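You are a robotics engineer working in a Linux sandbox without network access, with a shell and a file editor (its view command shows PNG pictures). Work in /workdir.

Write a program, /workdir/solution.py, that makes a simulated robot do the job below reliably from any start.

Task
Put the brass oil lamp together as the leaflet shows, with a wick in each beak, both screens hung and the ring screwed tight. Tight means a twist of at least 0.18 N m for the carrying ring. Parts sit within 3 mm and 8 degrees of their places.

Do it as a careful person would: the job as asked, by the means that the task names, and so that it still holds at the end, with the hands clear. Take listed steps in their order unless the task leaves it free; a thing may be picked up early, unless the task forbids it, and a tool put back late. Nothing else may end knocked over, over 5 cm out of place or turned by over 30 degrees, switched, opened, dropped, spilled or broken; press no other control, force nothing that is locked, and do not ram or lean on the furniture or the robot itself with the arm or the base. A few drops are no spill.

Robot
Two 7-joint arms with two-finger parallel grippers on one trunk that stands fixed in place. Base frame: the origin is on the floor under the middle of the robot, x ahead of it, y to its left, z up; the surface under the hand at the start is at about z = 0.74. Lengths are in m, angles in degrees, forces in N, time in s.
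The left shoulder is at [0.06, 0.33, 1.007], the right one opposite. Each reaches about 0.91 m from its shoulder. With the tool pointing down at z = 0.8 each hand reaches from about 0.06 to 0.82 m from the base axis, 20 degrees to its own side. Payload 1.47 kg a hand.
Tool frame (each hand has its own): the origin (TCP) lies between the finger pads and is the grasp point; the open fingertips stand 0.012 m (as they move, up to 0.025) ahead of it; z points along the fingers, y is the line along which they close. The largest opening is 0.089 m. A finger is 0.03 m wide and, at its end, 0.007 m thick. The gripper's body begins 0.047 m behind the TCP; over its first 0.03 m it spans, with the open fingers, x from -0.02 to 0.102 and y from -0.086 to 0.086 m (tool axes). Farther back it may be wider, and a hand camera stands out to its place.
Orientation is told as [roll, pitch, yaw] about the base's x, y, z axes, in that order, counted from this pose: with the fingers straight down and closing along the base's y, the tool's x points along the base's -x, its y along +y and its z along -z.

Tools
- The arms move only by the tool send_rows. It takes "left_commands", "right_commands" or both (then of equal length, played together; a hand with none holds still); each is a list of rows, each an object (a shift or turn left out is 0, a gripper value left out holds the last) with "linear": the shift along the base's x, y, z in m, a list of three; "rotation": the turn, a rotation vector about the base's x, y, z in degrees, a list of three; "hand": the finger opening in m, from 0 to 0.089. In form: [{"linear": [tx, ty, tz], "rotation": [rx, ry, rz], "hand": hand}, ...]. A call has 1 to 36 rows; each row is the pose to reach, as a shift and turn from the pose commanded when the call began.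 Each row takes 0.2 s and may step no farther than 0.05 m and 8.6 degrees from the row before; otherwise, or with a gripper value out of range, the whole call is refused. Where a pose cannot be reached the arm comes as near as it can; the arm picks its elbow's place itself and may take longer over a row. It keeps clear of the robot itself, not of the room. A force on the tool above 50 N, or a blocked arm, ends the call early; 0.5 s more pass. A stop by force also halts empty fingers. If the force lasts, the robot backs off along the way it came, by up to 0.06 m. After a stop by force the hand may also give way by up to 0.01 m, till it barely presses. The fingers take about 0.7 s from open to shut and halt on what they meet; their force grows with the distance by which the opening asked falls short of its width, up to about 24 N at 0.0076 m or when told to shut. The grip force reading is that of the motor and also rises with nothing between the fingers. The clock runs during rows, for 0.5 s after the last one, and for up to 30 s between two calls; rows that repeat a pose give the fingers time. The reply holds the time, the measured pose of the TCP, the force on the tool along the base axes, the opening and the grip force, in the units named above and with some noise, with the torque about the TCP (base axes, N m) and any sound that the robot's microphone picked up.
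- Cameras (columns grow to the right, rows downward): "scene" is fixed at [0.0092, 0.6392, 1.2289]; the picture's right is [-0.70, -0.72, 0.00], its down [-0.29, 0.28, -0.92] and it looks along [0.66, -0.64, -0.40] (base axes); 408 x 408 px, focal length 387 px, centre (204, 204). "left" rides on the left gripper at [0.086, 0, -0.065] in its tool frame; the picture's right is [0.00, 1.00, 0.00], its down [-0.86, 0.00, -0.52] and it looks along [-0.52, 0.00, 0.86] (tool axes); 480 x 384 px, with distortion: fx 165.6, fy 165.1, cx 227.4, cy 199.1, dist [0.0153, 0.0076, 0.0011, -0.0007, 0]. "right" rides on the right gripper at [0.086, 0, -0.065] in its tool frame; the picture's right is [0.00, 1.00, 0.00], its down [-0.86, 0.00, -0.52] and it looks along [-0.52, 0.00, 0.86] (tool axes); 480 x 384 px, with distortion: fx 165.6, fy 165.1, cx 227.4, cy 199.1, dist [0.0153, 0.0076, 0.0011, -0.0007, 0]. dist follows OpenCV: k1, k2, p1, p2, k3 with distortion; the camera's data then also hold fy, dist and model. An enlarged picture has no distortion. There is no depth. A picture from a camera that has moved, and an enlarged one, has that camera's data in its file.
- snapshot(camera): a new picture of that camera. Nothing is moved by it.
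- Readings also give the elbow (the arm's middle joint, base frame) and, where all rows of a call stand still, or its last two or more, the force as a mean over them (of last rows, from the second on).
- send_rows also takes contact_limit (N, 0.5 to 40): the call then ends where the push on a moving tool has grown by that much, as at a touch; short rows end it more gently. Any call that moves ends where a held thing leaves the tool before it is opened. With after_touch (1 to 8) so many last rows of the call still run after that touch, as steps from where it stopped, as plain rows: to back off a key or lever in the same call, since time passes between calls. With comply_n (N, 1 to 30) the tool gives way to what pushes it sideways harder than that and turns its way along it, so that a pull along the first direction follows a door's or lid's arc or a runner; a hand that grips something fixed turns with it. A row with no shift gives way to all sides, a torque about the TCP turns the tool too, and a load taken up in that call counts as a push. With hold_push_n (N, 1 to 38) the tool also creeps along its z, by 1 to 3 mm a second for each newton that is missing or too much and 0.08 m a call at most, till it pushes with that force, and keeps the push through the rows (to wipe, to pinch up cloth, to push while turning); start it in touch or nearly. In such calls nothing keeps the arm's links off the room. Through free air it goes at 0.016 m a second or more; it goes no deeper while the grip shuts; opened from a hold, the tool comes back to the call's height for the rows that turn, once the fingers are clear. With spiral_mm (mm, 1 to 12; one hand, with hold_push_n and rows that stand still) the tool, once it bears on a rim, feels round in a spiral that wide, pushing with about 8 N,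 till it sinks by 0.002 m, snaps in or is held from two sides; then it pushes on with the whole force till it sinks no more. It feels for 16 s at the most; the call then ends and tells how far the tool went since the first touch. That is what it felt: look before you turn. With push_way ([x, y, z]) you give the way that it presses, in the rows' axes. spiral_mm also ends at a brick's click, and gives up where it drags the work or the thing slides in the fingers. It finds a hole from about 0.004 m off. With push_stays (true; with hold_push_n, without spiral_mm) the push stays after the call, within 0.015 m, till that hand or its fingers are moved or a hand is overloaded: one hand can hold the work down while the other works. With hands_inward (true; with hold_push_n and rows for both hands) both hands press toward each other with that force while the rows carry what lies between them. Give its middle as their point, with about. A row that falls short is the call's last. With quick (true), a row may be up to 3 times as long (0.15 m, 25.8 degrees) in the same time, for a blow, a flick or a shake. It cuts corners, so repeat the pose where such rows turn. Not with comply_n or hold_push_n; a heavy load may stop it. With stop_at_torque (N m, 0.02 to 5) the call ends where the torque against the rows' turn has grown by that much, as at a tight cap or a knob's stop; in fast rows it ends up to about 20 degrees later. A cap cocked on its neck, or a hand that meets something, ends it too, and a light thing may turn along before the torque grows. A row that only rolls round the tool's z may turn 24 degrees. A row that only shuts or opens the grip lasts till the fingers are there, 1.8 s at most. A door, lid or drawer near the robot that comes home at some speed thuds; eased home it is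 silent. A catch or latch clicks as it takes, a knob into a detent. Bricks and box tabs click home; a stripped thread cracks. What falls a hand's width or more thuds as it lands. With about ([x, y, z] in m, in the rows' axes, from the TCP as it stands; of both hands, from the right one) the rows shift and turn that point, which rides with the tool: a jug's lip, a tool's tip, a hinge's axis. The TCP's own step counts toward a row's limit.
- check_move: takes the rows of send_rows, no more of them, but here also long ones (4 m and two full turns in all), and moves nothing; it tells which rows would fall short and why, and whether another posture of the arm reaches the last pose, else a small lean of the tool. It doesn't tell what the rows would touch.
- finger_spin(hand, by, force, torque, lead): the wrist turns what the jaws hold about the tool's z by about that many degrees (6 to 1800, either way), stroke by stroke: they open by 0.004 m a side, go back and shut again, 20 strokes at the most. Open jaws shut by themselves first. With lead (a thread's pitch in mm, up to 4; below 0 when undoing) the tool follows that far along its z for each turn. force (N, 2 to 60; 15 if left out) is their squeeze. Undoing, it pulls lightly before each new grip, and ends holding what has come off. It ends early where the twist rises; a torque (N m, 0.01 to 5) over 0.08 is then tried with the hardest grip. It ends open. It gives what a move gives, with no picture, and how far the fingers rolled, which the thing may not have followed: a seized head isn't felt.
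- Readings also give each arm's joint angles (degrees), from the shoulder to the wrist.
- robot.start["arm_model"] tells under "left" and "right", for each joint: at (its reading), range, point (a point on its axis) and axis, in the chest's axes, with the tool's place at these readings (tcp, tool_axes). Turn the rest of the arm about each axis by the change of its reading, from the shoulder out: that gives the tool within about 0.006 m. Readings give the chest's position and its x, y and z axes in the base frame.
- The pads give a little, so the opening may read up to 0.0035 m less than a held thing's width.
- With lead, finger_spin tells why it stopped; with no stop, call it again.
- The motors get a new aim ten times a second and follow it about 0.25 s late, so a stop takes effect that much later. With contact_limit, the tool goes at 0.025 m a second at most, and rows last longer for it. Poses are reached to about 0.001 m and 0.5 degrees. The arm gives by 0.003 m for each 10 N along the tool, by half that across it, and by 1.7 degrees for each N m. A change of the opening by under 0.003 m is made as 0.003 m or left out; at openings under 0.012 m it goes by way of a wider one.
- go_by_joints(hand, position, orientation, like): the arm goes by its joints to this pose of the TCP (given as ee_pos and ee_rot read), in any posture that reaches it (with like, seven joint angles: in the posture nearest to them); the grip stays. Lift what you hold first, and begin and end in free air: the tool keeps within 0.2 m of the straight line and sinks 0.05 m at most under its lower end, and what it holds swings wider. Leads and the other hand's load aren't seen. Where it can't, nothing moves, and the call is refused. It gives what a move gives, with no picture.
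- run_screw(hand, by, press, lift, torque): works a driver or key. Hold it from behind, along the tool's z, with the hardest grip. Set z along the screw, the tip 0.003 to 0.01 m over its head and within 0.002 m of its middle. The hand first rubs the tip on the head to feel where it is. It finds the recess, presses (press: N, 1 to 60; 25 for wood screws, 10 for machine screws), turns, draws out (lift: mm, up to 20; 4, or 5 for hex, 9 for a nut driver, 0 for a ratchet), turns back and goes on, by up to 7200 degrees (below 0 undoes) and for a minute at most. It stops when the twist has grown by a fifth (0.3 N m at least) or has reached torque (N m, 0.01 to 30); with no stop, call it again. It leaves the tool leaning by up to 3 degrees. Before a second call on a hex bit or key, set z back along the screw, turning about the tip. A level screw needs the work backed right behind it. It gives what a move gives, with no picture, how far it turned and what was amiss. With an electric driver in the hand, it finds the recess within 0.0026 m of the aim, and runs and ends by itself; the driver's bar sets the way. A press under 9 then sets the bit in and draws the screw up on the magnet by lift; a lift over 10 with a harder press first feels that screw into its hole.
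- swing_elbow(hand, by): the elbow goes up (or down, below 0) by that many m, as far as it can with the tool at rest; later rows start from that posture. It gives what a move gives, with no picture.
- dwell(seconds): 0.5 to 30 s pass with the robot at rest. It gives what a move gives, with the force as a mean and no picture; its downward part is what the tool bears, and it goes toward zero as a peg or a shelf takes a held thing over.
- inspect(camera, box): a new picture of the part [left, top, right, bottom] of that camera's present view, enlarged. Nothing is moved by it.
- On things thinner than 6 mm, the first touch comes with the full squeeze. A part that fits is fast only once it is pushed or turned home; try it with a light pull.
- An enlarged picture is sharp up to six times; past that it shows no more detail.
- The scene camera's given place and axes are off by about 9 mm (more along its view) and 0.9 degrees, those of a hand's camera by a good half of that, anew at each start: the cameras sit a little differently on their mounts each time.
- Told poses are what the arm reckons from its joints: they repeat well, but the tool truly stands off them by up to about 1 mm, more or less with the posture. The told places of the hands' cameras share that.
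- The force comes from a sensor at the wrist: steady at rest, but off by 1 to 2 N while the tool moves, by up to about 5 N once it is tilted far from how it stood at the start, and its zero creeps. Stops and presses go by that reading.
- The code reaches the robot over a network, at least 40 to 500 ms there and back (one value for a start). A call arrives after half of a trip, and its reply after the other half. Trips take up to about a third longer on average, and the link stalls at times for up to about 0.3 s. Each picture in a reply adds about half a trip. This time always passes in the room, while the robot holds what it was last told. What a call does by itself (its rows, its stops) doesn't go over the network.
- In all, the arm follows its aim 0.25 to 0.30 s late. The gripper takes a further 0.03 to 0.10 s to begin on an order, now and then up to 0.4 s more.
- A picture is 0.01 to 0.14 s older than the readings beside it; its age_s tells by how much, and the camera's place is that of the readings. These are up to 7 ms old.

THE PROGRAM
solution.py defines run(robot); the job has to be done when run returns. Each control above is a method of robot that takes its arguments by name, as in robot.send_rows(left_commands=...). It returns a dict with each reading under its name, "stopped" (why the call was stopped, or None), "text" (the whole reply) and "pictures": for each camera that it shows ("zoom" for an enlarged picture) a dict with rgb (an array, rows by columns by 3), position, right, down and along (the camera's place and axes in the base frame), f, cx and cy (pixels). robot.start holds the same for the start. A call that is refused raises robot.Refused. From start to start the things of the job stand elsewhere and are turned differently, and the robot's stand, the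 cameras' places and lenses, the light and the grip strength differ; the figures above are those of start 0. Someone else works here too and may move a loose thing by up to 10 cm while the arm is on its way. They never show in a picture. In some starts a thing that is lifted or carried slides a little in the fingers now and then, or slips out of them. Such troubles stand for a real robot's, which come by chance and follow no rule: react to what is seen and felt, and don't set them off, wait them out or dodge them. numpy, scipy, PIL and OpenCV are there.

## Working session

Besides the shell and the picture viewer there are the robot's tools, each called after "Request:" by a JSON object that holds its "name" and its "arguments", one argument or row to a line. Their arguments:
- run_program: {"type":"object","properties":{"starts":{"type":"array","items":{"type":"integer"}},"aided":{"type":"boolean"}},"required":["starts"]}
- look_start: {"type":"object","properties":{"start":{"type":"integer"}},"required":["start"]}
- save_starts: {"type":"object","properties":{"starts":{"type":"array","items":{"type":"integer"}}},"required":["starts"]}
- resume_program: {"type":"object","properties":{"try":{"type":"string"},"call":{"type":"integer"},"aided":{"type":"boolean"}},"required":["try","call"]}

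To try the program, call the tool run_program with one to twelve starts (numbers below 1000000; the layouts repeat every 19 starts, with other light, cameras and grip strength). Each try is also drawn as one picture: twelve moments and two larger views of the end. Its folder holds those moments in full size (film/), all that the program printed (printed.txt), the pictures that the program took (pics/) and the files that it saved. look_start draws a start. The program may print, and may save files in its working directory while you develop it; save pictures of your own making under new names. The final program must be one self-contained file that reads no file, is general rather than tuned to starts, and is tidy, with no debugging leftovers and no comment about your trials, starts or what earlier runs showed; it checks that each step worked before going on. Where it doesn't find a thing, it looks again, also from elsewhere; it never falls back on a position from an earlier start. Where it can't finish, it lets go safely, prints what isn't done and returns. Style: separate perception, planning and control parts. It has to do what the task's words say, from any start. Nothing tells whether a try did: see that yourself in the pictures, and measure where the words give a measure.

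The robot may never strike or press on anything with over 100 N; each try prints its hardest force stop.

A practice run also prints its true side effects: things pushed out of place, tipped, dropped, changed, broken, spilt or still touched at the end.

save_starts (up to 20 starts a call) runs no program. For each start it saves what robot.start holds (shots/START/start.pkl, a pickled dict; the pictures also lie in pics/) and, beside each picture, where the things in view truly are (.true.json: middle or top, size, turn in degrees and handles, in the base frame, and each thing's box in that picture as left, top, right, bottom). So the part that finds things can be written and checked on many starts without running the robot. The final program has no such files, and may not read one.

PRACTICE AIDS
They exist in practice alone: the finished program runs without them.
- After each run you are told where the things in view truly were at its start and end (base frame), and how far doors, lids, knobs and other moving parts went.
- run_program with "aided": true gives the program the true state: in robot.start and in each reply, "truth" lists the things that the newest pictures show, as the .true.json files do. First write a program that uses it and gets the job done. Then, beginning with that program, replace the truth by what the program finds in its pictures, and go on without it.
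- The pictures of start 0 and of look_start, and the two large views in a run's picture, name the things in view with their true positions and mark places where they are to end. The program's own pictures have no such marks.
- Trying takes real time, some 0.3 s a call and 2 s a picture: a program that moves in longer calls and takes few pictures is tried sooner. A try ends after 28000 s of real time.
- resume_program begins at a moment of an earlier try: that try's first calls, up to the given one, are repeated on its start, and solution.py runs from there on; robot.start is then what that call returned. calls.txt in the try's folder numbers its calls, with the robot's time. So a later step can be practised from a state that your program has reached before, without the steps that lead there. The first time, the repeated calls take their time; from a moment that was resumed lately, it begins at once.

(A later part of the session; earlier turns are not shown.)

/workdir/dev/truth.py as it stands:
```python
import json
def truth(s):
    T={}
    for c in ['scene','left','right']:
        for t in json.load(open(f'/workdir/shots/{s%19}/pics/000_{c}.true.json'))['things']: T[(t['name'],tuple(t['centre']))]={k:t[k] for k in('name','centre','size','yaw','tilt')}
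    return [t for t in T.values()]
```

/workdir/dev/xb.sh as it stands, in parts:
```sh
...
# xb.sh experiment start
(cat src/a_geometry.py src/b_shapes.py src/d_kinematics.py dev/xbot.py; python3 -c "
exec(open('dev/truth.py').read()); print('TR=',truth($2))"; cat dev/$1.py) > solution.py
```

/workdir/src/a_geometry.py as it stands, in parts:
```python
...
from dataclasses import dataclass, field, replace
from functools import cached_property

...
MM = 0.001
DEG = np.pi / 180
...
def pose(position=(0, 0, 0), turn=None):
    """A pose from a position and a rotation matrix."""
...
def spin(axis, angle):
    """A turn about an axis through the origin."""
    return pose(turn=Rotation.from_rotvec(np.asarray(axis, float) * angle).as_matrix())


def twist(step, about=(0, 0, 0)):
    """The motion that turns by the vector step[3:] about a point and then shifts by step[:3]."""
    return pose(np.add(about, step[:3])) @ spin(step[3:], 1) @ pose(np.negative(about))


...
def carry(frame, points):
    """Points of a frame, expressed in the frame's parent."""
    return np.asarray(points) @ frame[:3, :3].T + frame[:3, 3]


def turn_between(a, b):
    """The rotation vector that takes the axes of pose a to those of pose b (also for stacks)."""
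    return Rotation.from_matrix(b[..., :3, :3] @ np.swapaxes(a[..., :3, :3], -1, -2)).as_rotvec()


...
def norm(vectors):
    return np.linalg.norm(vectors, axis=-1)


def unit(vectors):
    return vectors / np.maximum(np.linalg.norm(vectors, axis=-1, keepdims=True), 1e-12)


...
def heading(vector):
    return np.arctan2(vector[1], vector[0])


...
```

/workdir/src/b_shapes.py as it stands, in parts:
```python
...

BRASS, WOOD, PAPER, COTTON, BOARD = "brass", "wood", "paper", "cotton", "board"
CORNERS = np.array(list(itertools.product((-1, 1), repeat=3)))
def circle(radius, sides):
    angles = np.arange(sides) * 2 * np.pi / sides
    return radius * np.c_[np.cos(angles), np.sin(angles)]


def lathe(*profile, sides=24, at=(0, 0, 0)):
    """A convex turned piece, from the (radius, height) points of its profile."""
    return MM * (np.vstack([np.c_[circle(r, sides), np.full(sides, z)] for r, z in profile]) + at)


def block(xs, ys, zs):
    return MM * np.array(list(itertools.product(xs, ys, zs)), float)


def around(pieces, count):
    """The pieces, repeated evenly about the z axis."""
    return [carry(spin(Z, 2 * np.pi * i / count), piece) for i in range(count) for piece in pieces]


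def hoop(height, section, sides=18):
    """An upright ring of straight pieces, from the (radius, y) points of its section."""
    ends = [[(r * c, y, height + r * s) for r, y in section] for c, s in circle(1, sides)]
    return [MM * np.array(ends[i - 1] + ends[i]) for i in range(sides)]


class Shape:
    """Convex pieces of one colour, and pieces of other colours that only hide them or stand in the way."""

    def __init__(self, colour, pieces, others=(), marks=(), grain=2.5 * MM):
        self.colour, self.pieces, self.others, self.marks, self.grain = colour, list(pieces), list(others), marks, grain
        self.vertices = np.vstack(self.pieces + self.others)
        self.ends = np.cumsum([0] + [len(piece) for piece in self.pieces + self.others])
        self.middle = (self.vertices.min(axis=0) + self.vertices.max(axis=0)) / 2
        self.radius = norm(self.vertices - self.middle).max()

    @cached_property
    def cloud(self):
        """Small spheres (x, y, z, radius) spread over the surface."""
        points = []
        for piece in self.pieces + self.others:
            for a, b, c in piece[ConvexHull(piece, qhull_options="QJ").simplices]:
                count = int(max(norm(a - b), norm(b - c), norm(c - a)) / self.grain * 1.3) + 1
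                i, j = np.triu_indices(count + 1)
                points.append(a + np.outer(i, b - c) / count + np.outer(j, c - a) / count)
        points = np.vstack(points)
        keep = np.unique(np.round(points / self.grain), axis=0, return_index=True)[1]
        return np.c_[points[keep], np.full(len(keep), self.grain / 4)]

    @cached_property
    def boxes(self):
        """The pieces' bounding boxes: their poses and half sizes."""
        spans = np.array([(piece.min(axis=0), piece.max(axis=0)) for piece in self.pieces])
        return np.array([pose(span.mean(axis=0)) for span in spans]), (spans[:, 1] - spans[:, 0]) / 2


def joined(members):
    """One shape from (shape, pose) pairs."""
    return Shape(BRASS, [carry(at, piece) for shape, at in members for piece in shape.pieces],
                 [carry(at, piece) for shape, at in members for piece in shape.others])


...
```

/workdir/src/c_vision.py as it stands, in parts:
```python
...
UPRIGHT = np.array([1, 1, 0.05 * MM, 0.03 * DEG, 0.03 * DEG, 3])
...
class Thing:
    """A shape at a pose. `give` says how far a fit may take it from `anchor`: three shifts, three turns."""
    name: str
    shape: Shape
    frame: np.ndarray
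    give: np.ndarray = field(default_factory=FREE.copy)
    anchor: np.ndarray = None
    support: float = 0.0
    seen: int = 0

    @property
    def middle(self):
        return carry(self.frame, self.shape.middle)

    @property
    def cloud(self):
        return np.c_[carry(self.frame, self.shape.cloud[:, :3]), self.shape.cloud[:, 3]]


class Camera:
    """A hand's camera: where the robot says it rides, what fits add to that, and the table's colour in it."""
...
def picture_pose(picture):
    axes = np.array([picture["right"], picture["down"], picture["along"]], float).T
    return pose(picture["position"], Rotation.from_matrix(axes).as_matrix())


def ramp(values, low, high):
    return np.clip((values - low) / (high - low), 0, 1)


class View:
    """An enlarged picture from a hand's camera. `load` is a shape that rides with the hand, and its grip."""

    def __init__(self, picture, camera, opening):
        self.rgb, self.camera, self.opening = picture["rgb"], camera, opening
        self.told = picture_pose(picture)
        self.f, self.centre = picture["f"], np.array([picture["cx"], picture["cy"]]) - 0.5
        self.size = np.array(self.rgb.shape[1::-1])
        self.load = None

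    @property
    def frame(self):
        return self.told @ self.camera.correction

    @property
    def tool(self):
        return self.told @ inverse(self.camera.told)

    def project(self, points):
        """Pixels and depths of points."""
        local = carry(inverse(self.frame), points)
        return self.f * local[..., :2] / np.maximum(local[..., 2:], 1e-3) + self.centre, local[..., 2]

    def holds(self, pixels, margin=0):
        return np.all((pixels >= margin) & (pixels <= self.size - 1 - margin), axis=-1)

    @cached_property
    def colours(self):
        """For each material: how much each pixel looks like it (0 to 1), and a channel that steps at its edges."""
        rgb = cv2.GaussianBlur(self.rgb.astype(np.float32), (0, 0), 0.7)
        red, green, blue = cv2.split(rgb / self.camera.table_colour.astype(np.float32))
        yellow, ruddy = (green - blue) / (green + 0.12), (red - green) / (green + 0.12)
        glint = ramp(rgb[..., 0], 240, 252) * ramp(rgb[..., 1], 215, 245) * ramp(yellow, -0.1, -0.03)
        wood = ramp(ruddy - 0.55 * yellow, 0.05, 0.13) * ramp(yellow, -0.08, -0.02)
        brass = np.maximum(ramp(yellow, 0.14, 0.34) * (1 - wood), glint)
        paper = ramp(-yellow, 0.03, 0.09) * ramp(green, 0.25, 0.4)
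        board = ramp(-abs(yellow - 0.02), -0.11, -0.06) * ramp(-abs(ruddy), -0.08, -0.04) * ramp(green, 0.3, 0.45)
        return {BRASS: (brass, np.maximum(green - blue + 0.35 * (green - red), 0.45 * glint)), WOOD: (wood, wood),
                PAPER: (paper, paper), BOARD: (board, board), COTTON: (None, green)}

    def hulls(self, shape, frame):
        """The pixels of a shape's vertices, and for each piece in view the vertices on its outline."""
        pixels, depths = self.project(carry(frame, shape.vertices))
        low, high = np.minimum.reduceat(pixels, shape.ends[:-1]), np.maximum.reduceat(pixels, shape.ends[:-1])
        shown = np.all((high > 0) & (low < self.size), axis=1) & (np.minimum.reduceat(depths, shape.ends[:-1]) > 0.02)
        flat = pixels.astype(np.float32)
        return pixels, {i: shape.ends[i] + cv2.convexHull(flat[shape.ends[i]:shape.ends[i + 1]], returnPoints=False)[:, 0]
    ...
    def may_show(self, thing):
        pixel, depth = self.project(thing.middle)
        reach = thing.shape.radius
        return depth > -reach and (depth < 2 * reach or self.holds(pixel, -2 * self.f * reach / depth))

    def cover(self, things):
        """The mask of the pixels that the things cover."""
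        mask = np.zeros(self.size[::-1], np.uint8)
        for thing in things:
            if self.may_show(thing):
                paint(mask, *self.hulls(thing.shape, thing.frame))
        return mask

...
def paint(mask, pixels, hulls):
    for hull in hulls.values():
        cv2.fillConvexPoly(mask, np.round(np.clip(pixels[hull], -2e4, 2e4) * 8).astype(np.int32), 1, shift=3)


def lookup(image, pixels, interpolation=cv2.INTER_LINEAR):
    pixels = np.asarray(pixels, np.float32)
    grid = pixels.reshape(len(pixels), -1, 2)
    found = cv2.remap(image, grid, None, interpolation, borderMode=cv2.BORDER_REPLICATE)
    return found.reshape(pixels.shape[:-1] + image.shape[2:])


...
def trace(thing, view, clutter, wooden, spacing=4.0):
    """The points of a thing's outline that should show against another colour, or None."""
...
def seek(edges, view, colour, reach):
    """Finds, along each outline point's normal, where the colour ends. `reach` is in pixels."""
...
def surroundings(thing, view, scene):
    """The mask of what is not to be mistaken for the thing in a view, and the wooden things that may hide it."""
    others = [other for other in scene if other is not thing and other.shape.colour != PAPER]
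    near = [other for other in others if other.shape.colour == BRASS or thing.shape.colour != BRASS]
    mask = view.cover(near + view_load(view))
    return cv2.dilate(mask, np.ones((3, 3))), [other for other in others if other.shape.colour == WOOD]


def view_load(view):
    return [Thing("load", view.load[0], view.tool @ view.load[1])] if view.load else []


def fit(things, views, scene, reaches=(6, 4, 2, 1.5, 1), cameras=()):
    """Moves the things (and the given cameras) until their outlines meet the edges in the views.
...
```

View /workdir/v/a.png

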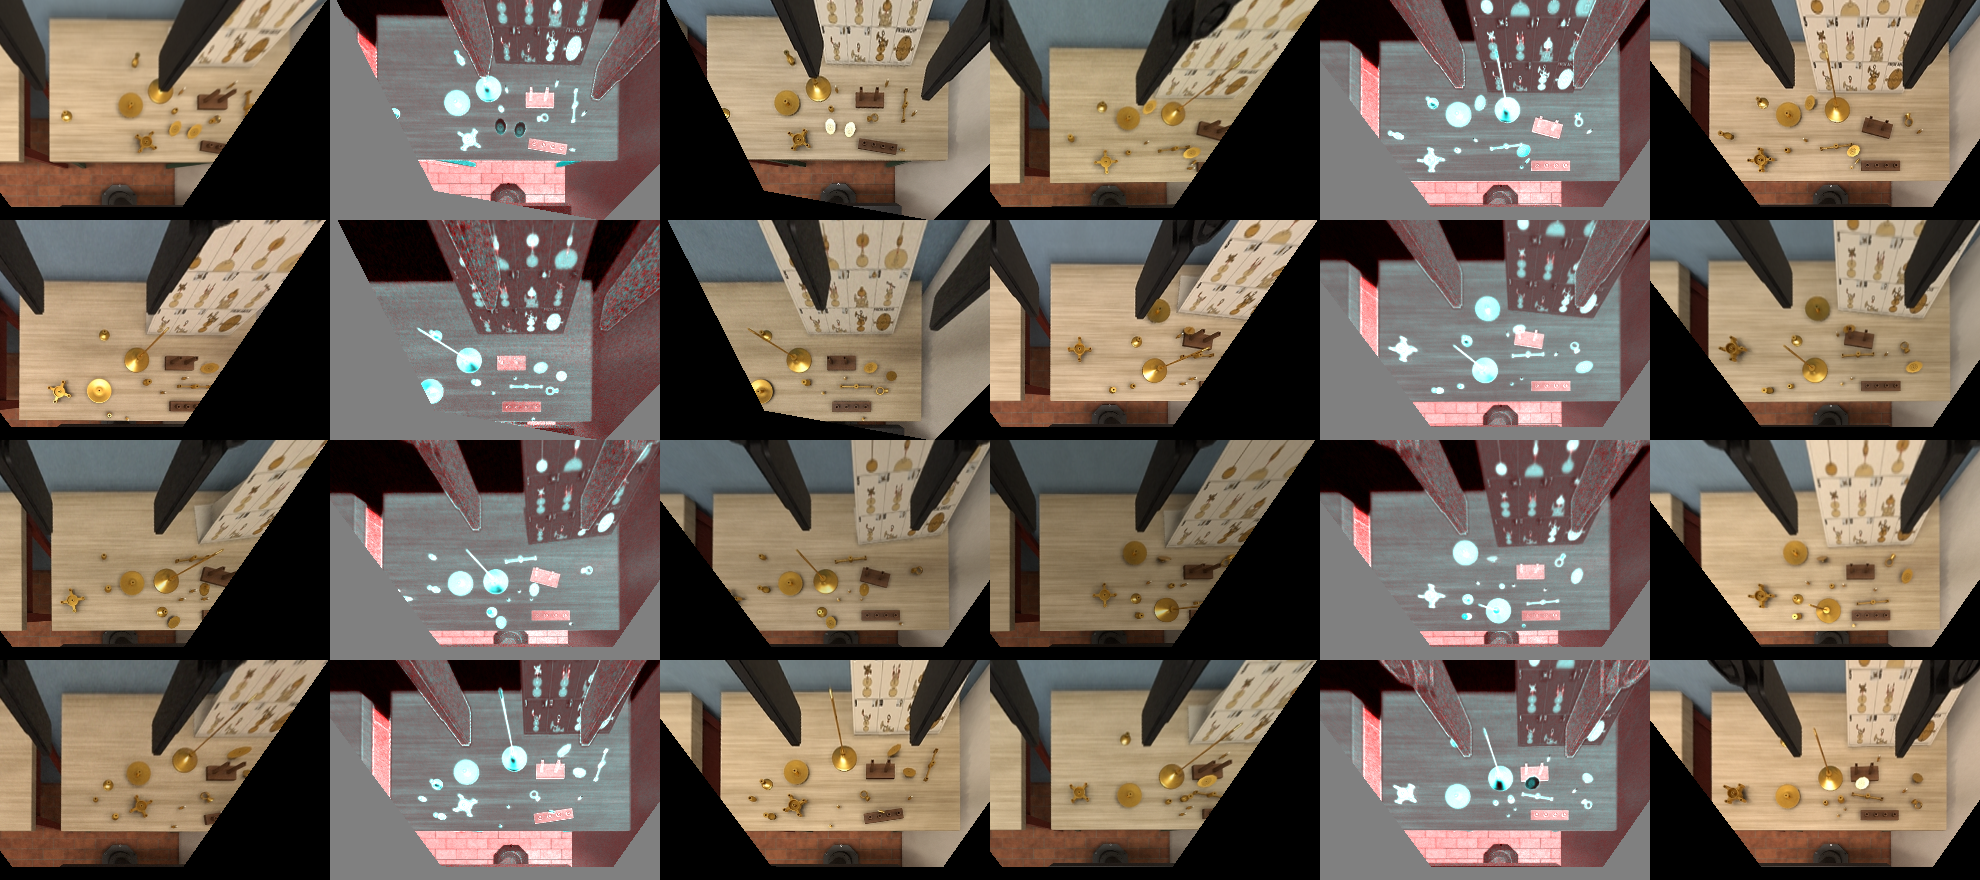

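```bash
cd /workdir && python3 - <<'E'
s=open('src/b_shapes.py').read()
a=s.index('class Shape:'); b=s.index('    @cached_property\n    def cloud')
s=s[:a]+'''class Shape:
    """Convex pieces of one colour, and pieces of other colours that only hide them or stand in the way.

    `order` is how often it repeats about its z axis (0 if it is round). `rests` are the ways in which it
    is usually found: its tilts and its turns about its own axis, in degrees.
    """

    def __init__(self, name, colour, pieces, others=(), order=0, rests=((0, 0),), grain=2.5 * MM):
        self.name, self.colour, self.order, self.rests, self.grain = name, colour, order, rests, grain
        self.pieces, self.others = list(pieces), list(others)
        self.vertices = np.vstack(self.pieces + self.others)
        self.ends = np.cumsum([0] + [len(piece) for piece in self.pieces + self.others])
        self.middle = (self.vertices.min(axis=0) + self.vertices.max(axis=0)) / 2
        self.radius = norm(self.vertices - self.middle).max()
        self.height = self.vertices[:, 2].max()

    @cached_property
    def core(self):
        """Points well inside the coloured pieces."""
        random, count = np.random.default_rng(0), max(60 // len(self.pieces), 2)
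        return np.vstack([0.75 * (piece[random.integers(len(piece), size=count)] - piece.mean(axis=0)) + piece.mean(axis=0)
                          for piece in self.pieces])

'''+s[b:]
a=s.index('def joined')
s=s[:a]+'''def joined(name, members):
    """One shape from (shape, pose) pairs."""
    return Shape(name, BRASS, [carry(at, piece) for shape, at in members for piece in shape.pieces],
                 [carry(at, piece) for shape, at in members for piece in shape.others])


FOOT = Shape("foot", BRASS, [
    lathe((61.7, 0), (61.7, 5), (32, 14), sides=48), lathe((32, 14), (20.4, 22), sides=32), lathe((20.4, 22), (12, 30)),
    lathe((12, 30), (10.4, 35)), lathe((10.4, 35), (13.6, 40)),
    *(lathe((3.4, z), (3.4, z + 31), sides=16) for z in range(40, 195, 31)),
    lathe((2.7, 195), (2.7, 207.4), (1.7, 209), sides=16)])
BALUSTER = Shape("baluster", BRASS, [
    lathe((12.6, 0), (10.4, 3)), lathe((10.4, 3), (15.2, 8), (16.7, 12), (14, 18), (8.4, 27)),
    lathe((8.4, 27), (9.1, 32)), lathe((9.1, 32), (12, 38))])
DISH = Shape("drip dish", BRASS, [
    lathe((20, 0), (40, 3), (59.8, 9.2), sides=48), lathe((9, 4), (9, 18)), lathe((9, 18), (11, 20))])
BEAD = Shape("bead", BRASS, [lathe((9.9, 0), (12, 4), (13.2, 8), (13.2, 12), (12, 16), (9.9, 20))])
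FONT = Shape("oil font", BRASS, [
    lathe((13.8, 0), (13.8, 6)), lathe((13, 4), (21.6, 10), (25.5, 16), (27, 22), (27, 30), sides=32),
    *around([np.vstack([block([22], (-7.2, 7.2), (10.5, 27)), block([44], (-4.4, 4.4), (16, 27))]),
             lathe((7.8, 14), (7.8, 30), at=(50, 0, 0))], 4)], order=4)
WICK = Shape("wick holder", BRASS, [
    lathe((3.9, 0), (3.9, 12), sides=16), lathe((7.5, 11.6), (7.5, 13.4), sides=16), lathe((5.9, 12), (5.9, 25.4), sides=16)],
    [lathe((3.5, 25.4), (3.7, 32), (2, 34), sides=12)], rests=((0, 0), (97, 0)))
COVER = Shape("cover", BRASS, [
    lathe((27, 0), (27, 3), (21.3, 7), (14.8, 11), (8, 14), sides=32), lathe((8.9, 13), (8.9, 24)), lathe((8.9, 24), (10.6, 26))])
ARM = Shape("screen arm", BRASS, [
    lathe((10.4, 0), (10.4, 22)),
    *around([block((9, 70), (-2.8, 2.8), (3.4, 10.3)), block((68.7, 79.3), (-7.3, 7.3), (0, 14))], 2)], order=2)
PLATE = Shape("screen", BRASS, [MM * np.array([(x, 25.2 * y, 34 * z) for z, y in circle(1, 10) for x in (-1.9, 0)])],
              order=2, rests=[(tilt, turn) for tilt in (45, 67, 90) for turn in range(-75, 91, 25)])
SCREEN = Shape("screen", BRASS, [
    *PLATE.pieces, block((-18.7, -1.9), (-4.4, 4.4), (12.3, 15.6)), block((-16.3, -11.7), (-4.2, 4.2), (-1, 12.3))], order=1)
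RING = Shape("carrying ring", BRASS, [
    lathe((11.7, 0), (11.7, 4.7), (5.2, 18)), *hoop(36.3, [(20.4, 0), (18.6, 3), (15.3, 3), (13.5, 0), (15.3, -3), (18.6, -3)])],
    order=2, rests=((100, 90), (0, 0)))
STAND = Shape("wick stand", WOOD, [
    block((-95, 95), (-25, 25), (0, 9)), *(lathe((10.2, 6), (10.2, 26), sides=12, at=(x, 0, 0)) for x in (-66, -22, 22, 66))],
    order=2, grain=4 * MM)
REST = Shape("screen rest", WOOD, [
    block((-70, 70), (-35, 35), (0, 10)), *(block((x - 7, x + 7), (-9, 9), (6, 64)) for x in (-26, 46))], order=1, grain=3 * MM)
LEAFLET = Shape("leaflet", PAPER, [MM * np.array([(x, y, z) for y in (-212, 212) for x, z in ((0, 0), (135, 267), (195, 0))])],
                grain=10 * MM)
ROSETTE = MM * np.array([(0, y, z - 4.5) for y, z in circle(15.3, 40)])
STOCK = {STAND: 1, REST: 1, FOOT: 1, DISH: 1, FONT: 1, COVER: 1, ARM: 1, SCREEN: 2, BALUSTER: 1, RING: 1, BEAD: 1, WICK: 4}
'''
s=s.replace('BRASS, WOOD, PAPER, COTTON, BOARD = "brass", "wood", "paper", "cotton", "board"','BRASS, WOOD, PAPER, BOARD = "brass", "wood", "paper", "board"')
open('src/b_shapes.py','w').write(s)

s=open('src/c_vision.py').read()
s=s.replace('''    name: str
    shape: Shape''','''    shape: Shape''')
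s=s.replace('Thing("load", view.load[0]','Thing(view.load[0]')
a=s.index('class View:'); b=s.index('    @property\n    def frame(self):\n        return self.told @')
s=s[:a]+'''class View:
    """Enlarged pictures from one place of a hand's camera, joined. `load` is a held shape and its grip."""

    def __init__(self, pictures, camera, opening, load=None):
        self.camera, self.opening, self.load = camera, opening, load
        self.told, self.f = picture_pose(pictures[0]), pictures[0]["f"]
        centres = np.array([(picture["cx"], picture["cy"]) for picture in pictures]) - 0.5
        self.centre = centres.max(axis=0)
        self.size = (self.centre - centres.min(axis=0) + pictures[0]["rgb"].shape[1::-1]).astype(int)
        self.rgb = np.zeros((*self.size[::-1], 3), np.uint8)
        for picture, centre in zip(pictures, centres):
            shift = np.c_[np.eye(2), self.centre - centre]
            cv2.warpAffine(picture["rgb"], shift, self.size.tolist(), self.rgb, borderMode=cv2.BORDER_TRANSPARENT)

'''+s[b:]
s=s.replace('''    def holds(self''','''    def meet(self, pixels, heights):
        """Where the rays through pixels reach these heights."""
        frame = self.frame
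        rays = np.c_[(np.atleast_2d(pixels) - self.centre) / self.f, np.ones(len(np.atleast_2d(pixels)))] @ frame[:3, :3].T
        return frame[:3, 3] + rays * ((heights - frame[2, 3]) / np.minimum(rays[:, 2], -1e-3))[:, None]

    def holds(self''')
s=s.replace("glint = ramp(rgb[..., 0], 240, 252) * ramp(rgb[..., 1], 215, 245) * ramp(yellow, -0.1, -0.03)","glint = ramp(rgb[..., 0], 240, 252) * ramp(rgb[..., 1], 228, 248)")
s=s.replace("paper = ramp(-yellow, 0.03, 0.09) * ramp(green, 0.25, 0.4)","paper = ramp(-yellow, 0.03, 0.09) * ramp(yellow, -0.3, -0.22) * ramp(green, 0.3, 0.45)")
s=s.replace("""        return {BRASS: (brass, np.maximum(green - blue + 0.35 * (green - red), 0.45 * glint)), WOOD: (wood, wood),
                PAPER: (paper, paper), BOARD: (board, board), COTTON: (None, green)}
""","""        return {BRASS: (brass, np.maximum(green - blue + 0.35 * (green - red), 0.45 * glint)), WOOD: (wood, wood),
                PAPER: (paper, paper), BOARD: (board, board)}

    @cached_property
    def detail(self):
        \"\"\"How sharply the colour changes at each pixel.\"\"\"
        logs = np.log(cv2.GaussianBlur(self.rgb.astype(np.float32), (0, 0), 0.8) + 20)
        return np.minimum(cv2.morphologyEx(logs, cv2.MORPH_GRADIENT, np.ones((3, 3))).mean(axis=2), 0.25)
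""")
open('src/c_vision.py','w').write(s)
E
cat > src/c_vision_find.py <<'E'


# ======================================================================================
# Perception: finding the table and the things on it
# ======================================================================================

TABLE_TOP = 0.74


@dataclass
class Table:
    """The table's edges. Walls stand at its back and at its right."""
    front: float
    back: float
    right: float
    left: float
    top: float = TABLE_TOP

    def holds(self, points, margin=0.0):
        x, y = points[..., 0], points[..., 1]
        return (x > self.front + margin) & (x < self.back - margin) & (y > self.right + margin) & (y < self.left - margin)


def level_grid(xs, ys, height=TABLE_TOP):
    return np.stack(np.broadcast_arrays(xs[:, None], ys, height), axis=-1)


def sample(view, image, points):
    """An image's values where points show, and which points are in the view."""
    pixels, depths = view.project(points.reshape(-1, 3))
    pixels = pixels.reshape(-1, points.shape[-2], 2)
    shown = view.holds(pixels) & (depths.reshape(pixels.shape[:2]) > 0)
    return lookup(image, pixels).reshape(points.shape[:-1] + image.shape[2:]), shown.reshape(points.shape[:-1])


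def vote(views, colour, points):
    """How much points look like a material, as the mean over the views that show them."""
    samples = [sample(view, view.colours[colour][0], points) for view in views]
    return sum(values * shown for values, shown in samples) / np.maximum(sum(shown for _, shown in samples), 1)


def learn_table_colour(view):
    """Takes the commonest colour on the table under the camera as that camera's white."""
    eye = view.frame[:3, 3]
    colours, shown = sample(view, view.rgb, level_grid(np.linspace(0.42, 0.62, 40), eye[1] + np.linspace(-0.22, 0.22, 80)))
    colours = colours[shown] + 1.0
    view.camera.table_colour = np.median(colours / colours[:, 1:2], axis=0) * np.median(colours[:, 1])


def find_table(views):
    """The table's edges, where its colour ends in the wide views."""
    xs, ys = np.arange(0.05, 1.3, 0.004), np.arange(-1.0, 0.9, 0.004)
    samples = [sample(view, view.colours[BOARD][0], level_grid(xs, ys)) for view in views]
    board = np.max([values * shown for values, shown in samples], axis=0)

    def ends(places, profile, inside):
        off = places[profile < 0.5]
        return off[off < inside].max(initial=places[0]), off[off > inside].min(initial=places[-1])

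    front, back = ends(xs, np.percentile(board[:, (ys > -0.15) & (ys < 0.4)], 70, axis=1), 0.55)
    right, left = ends(ys, np.percentile(board[(xs > front + 0.02) & (xs < front + 0.42)], 60, axis=0), 0.0)
    return Table(front, back, right, left)


def find_leaflet(views, table):
    """The leaflet: paper along a leaning face, with bare table before it and beside it."""
    along = np.linspace(-0.2, 0.2, 15)
    face = np.array([(0.5 * z, y, z) for y in along for z in (0.006, 0.015, 0.05)]
                    + [(0.5 * z, y, z) for y in (-0.205, 0.205) for z in np.linspace(0.01, 0.12, 8)])
    bare = np.array([(x, y, 0) for y in along for x in (-0.005, -0.014)]
                    + [(x, y, 0) for y in (-0.22, 0.22) for x in np.linspace(-0.01, 0.03, 6)])
    best = np.array([table.back - 0.28, table.right + 0.4, 0])
    for spans, count in (((0.14, 0.24, 0.4), 15), ((0.025, 0.05, 0.07), 9), ((0.007, 0.013, 0.018), 7)):
        trials = best + np.array(list(itertools.product(np.linspace(-1, 1, count), repeat=3))) * spans
        turns = Rotation.from_rotvec(np.outer(trials[:, 2], Z)).as_matrix()
        places = np.c_[trials[:, :2], np.full(len(trials), table.top)]
        scores = sum(vote(views, colour, points @ np.swapaxes(turns, 1, 2) + places[:, None]).mean(axis=1)
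                     for colour, points in ((PAPER, face), (BOARD, bare)))
        best = trials[np.argmax(scores)]
    return Thing(LEAFLET, pose((*best[:2], table.top)) @ spin(Z, best[2]))


@dataclass
class Patch:
    """A patch of one colour that no known thing explains, in a window of a view."""
    view: View
    corner: np.ndarray
    mask: np.ndarray
    visible: np.ndarray
    centre: np.ndarray
    place: np.ndarray
    area: float


def find_patches(view, colour, scene, table):
    """The unexplained patches of a colour on the table; their areas are in square metres."""
    known = [thing for thing in scene if thing.shape.colour != WOOD or colour == WOOD] + view_load(view)
    margin = 2 * int(1.5 + view.f * MM / (view.frame[2, 3] - table.top)) + 1
    visible = cv2.dilate(view.cover(known), np.ones((margin, margin))) == 0
    steps = np.meshgrid(np.arange(0, view.size[0], 4), np.arange(0, view.size[1], 4))
    over = table.holds(view.meet(np.dstack(steps).reshape(-1, 2), table.top), 0.01 if colour == WOOD else -0.03)
    visible &= over.reshape(steps[0].shape).repeat(4, 0).repeat(4, 1)[:view.size[1], :view.size[0]]
    mask = ((view.colours[colour][0] > 0.5) & visible).astype(np.uint8)
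    _, labels, stats, centres = cv2.connectedComponentsWithStats(cv2.morphologyEx(mask, cv2.MORPH_OPEN, np.ones((2, 2))))
    patches = []
    for label, ((left, top, width, height, count), centre) in enumerate(zip(stats, centres)):
        place = view.meet(centre, table.top + 0.012)[0]
        area = count * (view.project(place)[1] / view.f) ** 2
        if label and count > 25 and area > 70 * MM * MM:
            pad = max(width, height) // 2 + 6
            corner = np.maximum((left - pad, top - pad), 0)
            window = np.s_[corner[1]:top + height + pad, corner[0]:left + width + pad]
            patches.append(Patch(view, corner, labels[window] == label, visible[window], centre, place, area))
    return patches


@cache
def resting_poses(shape, fallen):
    """The poses in which a shape may lie on a level top, with its middle over the origin."""
    rests = shape.rests
    if fallen and shape is not PLATE:
        turns = np.arange(0, 360 / shape.order, 45) if shape.order else [0]
        rests = [(tilt, turn) for tilt in range(20, 181, 20) for turn in turns]
    frames = []
    for tilt, turn in rests:
        span = 360 if tilt % 180 else 360 / shape.order if shape.order else 1
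        for yaw in np.arange(0, span, 15 if tilt else 7.5):
            frame = spin(Z, yaw * DEG) @ spin(Y, tilt * DEG) @ spin(Z, turn * DEG)
            frames.append(pose(-np.r_[carry(frame, shape.middle)[:2], carry(frame, shape.vertices)[:, 2].min()]) @ frame)
    return frames


def match_patch(patch, shape, frames, table):
    """Puts the shape behind the patch in each of the poses: (overlap, pose) for those that are near it."""
    view, matches, area = patch.view, [], patch.mask.sum()
    for frame in frames:
        height = table.top + carry(frame, shape.core.mean(axis=0) * (1, 1, 0.6))[2]
        aim = view.meet(patch.centre, height)[0]
        frame = pose((*aim[:2], table.top)) @ frame
        for last in (False, True):
            mask = np.zeros(patch.mask.shape, np.uint8)
            pixels, hulls = view.hulls(shape, frame)
            paint(mask, pixels - patch.corner, {i: hull for i, hull in hulls.items() if i < len(shape.pieces)})
            moments = cv2.moments(mask & patch.visible, True)
            if not 0.55 < moments["m00"] / area < 2.0:
                break
            if last:
                shared = np.count_nonzero(mask & patch.mask)
                matches.append((shared / (moments["m00"] + area - shared), frame))
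            else:
                centre = np.array([moments["m10"], moments["m01"]]) / moments["m00"] + patch.corner
                frame = pose(aim - view.meet(centre, height)[0]) @ frame
    return [match for match in matches if match[0] > 0.45]


def fill(views, shape, frames):
    """How much of a shape's inside has its colour in the views, for each pose."""
    points = shape.core @ np.swapaxes(frames[:, :3, :3], 1, 2) + frames[:, None, :3, 3]
    return vote(views, shape.colour, points).mean(axis=1)


def guesses(shape, views, scene, table, fallen=False):
    """Poses of a shape that would explain patches in the views, the likeliest first, and their scores."""
    frames, matches, overlaps = resting_poses(shape, fallen), [], []
    outlines = [ConvexHull(carry(frame, shape.vertices)[:, axes]).volume
                for frame in frames[::len(frames) // 8 + 1] for axes in ((0, 1), (1, 2))]
    for view in views:
        for patch in find_patches(view, shape.colour, scene, table):
            if not 0.3 * min(outlines) < patch.area < 2.2 * max(outlines):
                continue
            for overlap, frame in match_patch(patch, shape, frames, table):
                ray = view.frame[:3, 3] - frame[:3, 3]
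                lifts = (0, 0.01) if frame[2, 2] < 0.99 else (0,)
                matches += [pose(ray * lift / ray[2]) @ frame for lift in lifts]
                overlaps += [overlap] * len(lifts)
    if not matches:
        return np.empty((0, 4, 4)), np.empty(0)
    matches = np.array(matches)
    scores = np.array(overlaps) * fill(views, shape, matches) ** 2
    order = np.argsort(-scores)
    return matches[order], scores[order]


def lying(shape, frame):
    """A thing on the table; an upright one is kept upright and on it."""
    return Thing(shape, frame, UPRIGHT if frame[2, 2] > 0.9999 else np.array([0.01] * 3 + [0.4] * 3))


def merit(thing, views):
    return thing.support * fill(views, thing.shape, thing.frame[None])[0] * min(thing.seen / 30, 1)


def find_shape(shape, count, views, scene, table, fallen=False):
    """Up to `count` things of a shape that the scene doesn't hold yet."""
    outline = PLATE if shape is SCREEN else shape
    frames, found = guesses(outline, views, scene, table, fallen)[0], []
    for _ in range(count + 5):
        if len(frames) == 0 or len(found) == count:
            break
        middles = frames[:, :3, :3] @ outline.middle + frames[:, :3, 3]
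        near = norm((middles - middles[0])[:, :2]) < 0.012
        rivals, trials = frames[near], []
        while len(rivals) and len(trials) < 4:
            trials.append(lying(outline, rivals[0]))
            rivals = rivals[norm(turn_between(rivals[0], rivals)) > 30 * DEG]
        shown = [view for view in views if view.may_show(trials[0])]
        for trial in trials:
            fit([trial], shown, scene + found, (7, 5, 4, 3, 2, 1.5, 1))
        best = max(trials, key=lambda trial: merit(trial, shown))
        if merit(best, shown) > 0.5 and not any(overlap(best, other) for other in scene + found):
            found.append(hooked(best, shown, scene + found) if shape is SCREEN else best)
            near |= norm((middles - best.middle)[:, :2]) < 0.6 * outline.radius
        frames = frames[~near]
    return found


def overlap(thing, other):
    """Whether two things would share much of their room."""
    if norm(thing.middle - other.middle) > thing.shape.radius + other.shape.radius or other.shape.colour != thing.shape.colour:
        return False
    return np.mean(cKDTree(other.cloud[:, :3]).query(thing.cloud[:, :3])[0] < 3 * MM) > 0.4


def hooked(plate, views, scene):
    """The screen with this plate, turned so that its rosette and its hook lie where the views show detail."""
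    hook = np.vstack([np.linspace(a, b, 6)[1:] for piece in SCREEN.pieces[1:] for a, b in itertools.combinations(piece, 2)
                      if np.count_nonzero(a - b) == 1 and min(a[0], b[0]) < -3 * MM])
    frames = np.array([plate.frame @ twist(np.r_[0, 0, 0, np.pi * axis], PLATE.middle) for axis in (0 * X, X, Y, Z)])
    scores = np.zeros(4)
    for view in views:
        plain = np.median(sample(view, view.detail, carry(plate.frame, PLATE.core))[0])
        for i, frame in enumerate(frames):
            facing = unit(view.frame[:3, 3] - plate.middle) @ frame[:3, 0]
            values, shown = sample(view, view.detail, carry(frame, ROSETTE if facing > 0 else hook))
            scores[i] += abs(facing) * np.mean((values - plain) * shown) * view.f / view.project(plate.middle)[1]
    sunk = np.array([carry(frame, SCREEN.vertices)[:, 2].min() < TABLE_TOP - 5 * MM for frame in frames])
    screen = lying(SCREEN, frames[np.argmax(scores - 1e3 * sunk)])
    fit([screen], views, scene, (2, 1.5, 1))
    return screen


def calibrate(views, scene, table):
    """Finds how the cameras truly sit on the hands, from the large things that several views show."""
    things = []
    for shape in (FOOT, DISH, FONT, STAND, REST, COVER, ARM):
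        frames, scores = guesses(shape, views, scene + things, table)
        if len(frames) and scores[0] > 0.25:
            things.append(lying(shape, frames[0]))
    cameras = list(dict.fromkeys(view.camera for view in views))
    fit(things, views, scene + things, (20, 16, 12, 9, 6, 4, 3, 2, 1.5), cameras)


def find_things(wanted, views, scene, table):
    """As many of the wanted shapes as the views show, beside the things of the scene."""
    found = []
    for fallen in (False, False, True):
        for shape in STOCK:
            count = wanted.count(shape) - sum(thing.shape is shape for thing in found)
            if count and not (fallen and (shape.colour == WOOD or shape in (FOOT, SCREEN))):
                found += find_shape(shape, count, views, scene + found, table, fallen)
    return found
E
sed -i 's/^from functools import cached_property/from functools import cache, cached_property/' src/a_geometry.py
cat > dev/lib.py <<'E'
import pickle,re,time,sys,glob,os
os.chdir('/workdir')
for f in sorted(glob.glob('src/*.py')): exec(compile(open(f).read(),f,'exec'))
np.set_printoptions(precision=2,suppress=True,linewidth=200)
exec(open('dev/truth.py').read())
def survey(s):
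    L=pickle.load(open(f'runs/01{3+(s>9)}_start{s}/log.pkl','rb')); cams={e['hand']:Camera(e['pic'],e['tool']) for e in L[:2]}
    W=[View([e['pic']],cams[e['hand']],.089) for e in L[:2]]
    for v in W: learn_table_colour(v)
    return W,[View([a['pic'],b['pic']],cams[a['hand']],.089) for a,b in zip(L[2::2],L[3::2])],cams
def overlay(v,things,scene=None,reach=3,flip=True,scale=1):
    im=cv2.resize(v.rgb,None,fx=scale,fy=scale,interpolation=cv2.INTER_CUBIC)
    for t in things:
        e=trace(t,v,*surroundings(t,v,scene or things),spacing=3)
        if e is None: continue
        seek(e,v,t.shape.colour,reach)
        for p,o,w in zip(e.pixels,e.offsets,e.weights):
            q=np.round((p+.5)*scale-.5).astype(int); im[q[1]:q[1]+scale,q[0]:q[0]+scale]=(0,255,0) if w>.5 and abs(o)<1.5 else (255,0,255)
    return im[::-1,::-1] if flip else im
def wire(v,th,K=1,im=None):
    im=cv2.resize(v.rgb,None,fx=K,fy=K,interpolation=cv2.INTER_CUBIC) if im is None else im
    for t in th:
        if not v.may_show(t): continue
        px,hs=v.hulls(t.shape,t.frame); px=(px+.5)*K-.5
        for h in hs.values(): cv2.polylines(im,[np.round(np.clip(px[h],-1e4,1e4)*8).astype(np.int32)],True,(0,255,255),1,cv2.LINE_AA,3)
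    return im
def sheet(ims,cols,out='v/a.png'):
    ims=list(ims); h=max(i.shape[0] for i in ims); w=max(i.shape[1] for i in ims)
    ims=[np.pad(i,((0,h-i.shape[0]),(0,w-i.shape[1]),(0,0))) for i in ims]; ims+=[ims[0]*0]*(-len(ims)%cols)
    cv2.imwrite(out,np.vstack([np.hstack(ims[i:i+cols]) for i in range(0,len(ims),cols)])[...,::-1])
def crop(v,P,half,size=240,th=()):
    px,d=v.project(np.array(P)); r=half*v.f/d; k=size/2/r
    import copy; u=copy.copy(v); u.f=v.f*k; u.centre=(v.centre-px)*k+size/2; u.size=np.array([size,size])
    u.rgb=cv2.warpAffine(v.rgb,np.array([[k,0,size/2-k*px[0]],[0,k,size/2-k*px[1]]]),(size,size),flags=cv2.INTER_CUBIC)
    return wire(u,th)[::-1,::-1]
KIND={'lamp foot':FOOT,'lamp baluster':BALUSTER,'drip dish':DISH,'brass bead':BEAD,'oil font':FONT,'wick holder':WICK,'domed cover':COVER,'screen arm':ARM,'wick stand':STAND,'screen rest':REST,'carrying ring':RING,'lamp screen':SCREEN}
def tilt_of(t): return np.degrees(np.arccos(np.clip(t.frame[2,2],-1,1)))
E
cat > dev/tfind.py <<'E'
exec(open('/workdir/dev/lib.py').read())
for s in map(int,sys.argv[1:]):
    t0=time.time(); W,V,cams=survey(s); table=find_table(W); leaf=find_leaflet(W+V,table); t1=time.time()
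    calibrate(V,[leaf],table); t2=time.time()
    th=find_things([k for k,n in STOCK.items() for _ in range(n)],V,[leaf],table); t3=time.time()
    fit(th,V,th+[leaf],(2,1.5,1,1),list(cams.values())); leaf=find_leaflet(W+V,table)
    msg=''; worst=0
    for t in truth(s):
        if t['name']=='leaflet': msg+=f" leaflet {(carry(leaf.frame,(.0965,0,0))[:2]-t['centre'][:2])*1000}"; continue
        c=[a for a in th if a.shape is KIND[t['name']]]
        if not c: msg+=f" MISSING {t['name']}"; continue
        a=min(c,key=lambda a:norm(a.middle-t['centre'])); d=norm(a.middle-t['centre'])*1000; dt=tilt_of(a)-t['tilt']
        if d>2.5 or abs(dt)>4: msg+=f" [{t['name']} {d:.1f}mm tilt {tilt_of(a):.0f}/{t['tilt']}]"
        else: worst=max(worst,d)
    print(s,f'T {table.front:.3f} {table.back:.3f} {table.right:.3f} {table.left:.3f} leaf {leaf.frame[:2,3]} {np.degrees(heading(leaf.frame[:2,0])):.0f} t={t1-t0:.0f},{t2-t1:.0f},{t3-t2:.0f} n={len(th)} worst {worst:.1f} minmerit {min(merit(a,V) for a in th):.2f}',msg,flush=True)
    pickle.dump(dict(table=vars(table),things=[(a.shape.name,a.frame) for a in th+[leaf]],corr={h:c.correction for h,c in cams.items()}),open(f'dev/scene{s}.pkl','wb'))
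E
export OMP_NUM_THREADS=1 OPENBLAS_NUM_THREADS=1; (python3 dev/tfind.py 0 1 2 & python3 dev/tfind.py 4 5 6; wait) 2>&1 | tail -20
```

```text
4 T 0.334 1.050 -0.656 0.552 leaf [ 0.78 -0.38] 10 t=1,2,10 n=16 worst 1.9 minmerit 0.58 
0 T 0.390 1.114 -0.692 0.508 leaf [ 0.87 -0.29] -1 t=1,2,11 n=16 worst 1.6 minmerit 0.50  [wick holder 118.7mm tilt 91/0]
5 T 0.198 0.890 -0.560 0.660 leaf [ 0.63 -0.19] 0 t=1,2,9 n=16 worst 2.0 minmerit 0.58  [oil font 3.1mm tilt 0/0] leaflet [1.83 0.25]
1 T 0.286 0.990 -0.748 0.456 leaf [ 0.73 -0.38] -1 t=0,2,11 n=16 worst 2.3 minmerit 0.75 
2 T 0.346 1.050 -0.644 0.556 leaf [ 0.76 -0.42] 6 t=0,2,8 n=16 worst 2.0 minmerit 0.67  [lamp screen 16.7mm tilt 112/67] [lamp screen 16.4mm tilt 113/67]
6 T 0.294 0.990 -0.760 0.452 leaf [ 0.77 -0.39] -2 t=0,2,11 n=16 worst 2.3 minmerit 0.60  [lamp screen 16.3mm tilt 74/75]
```

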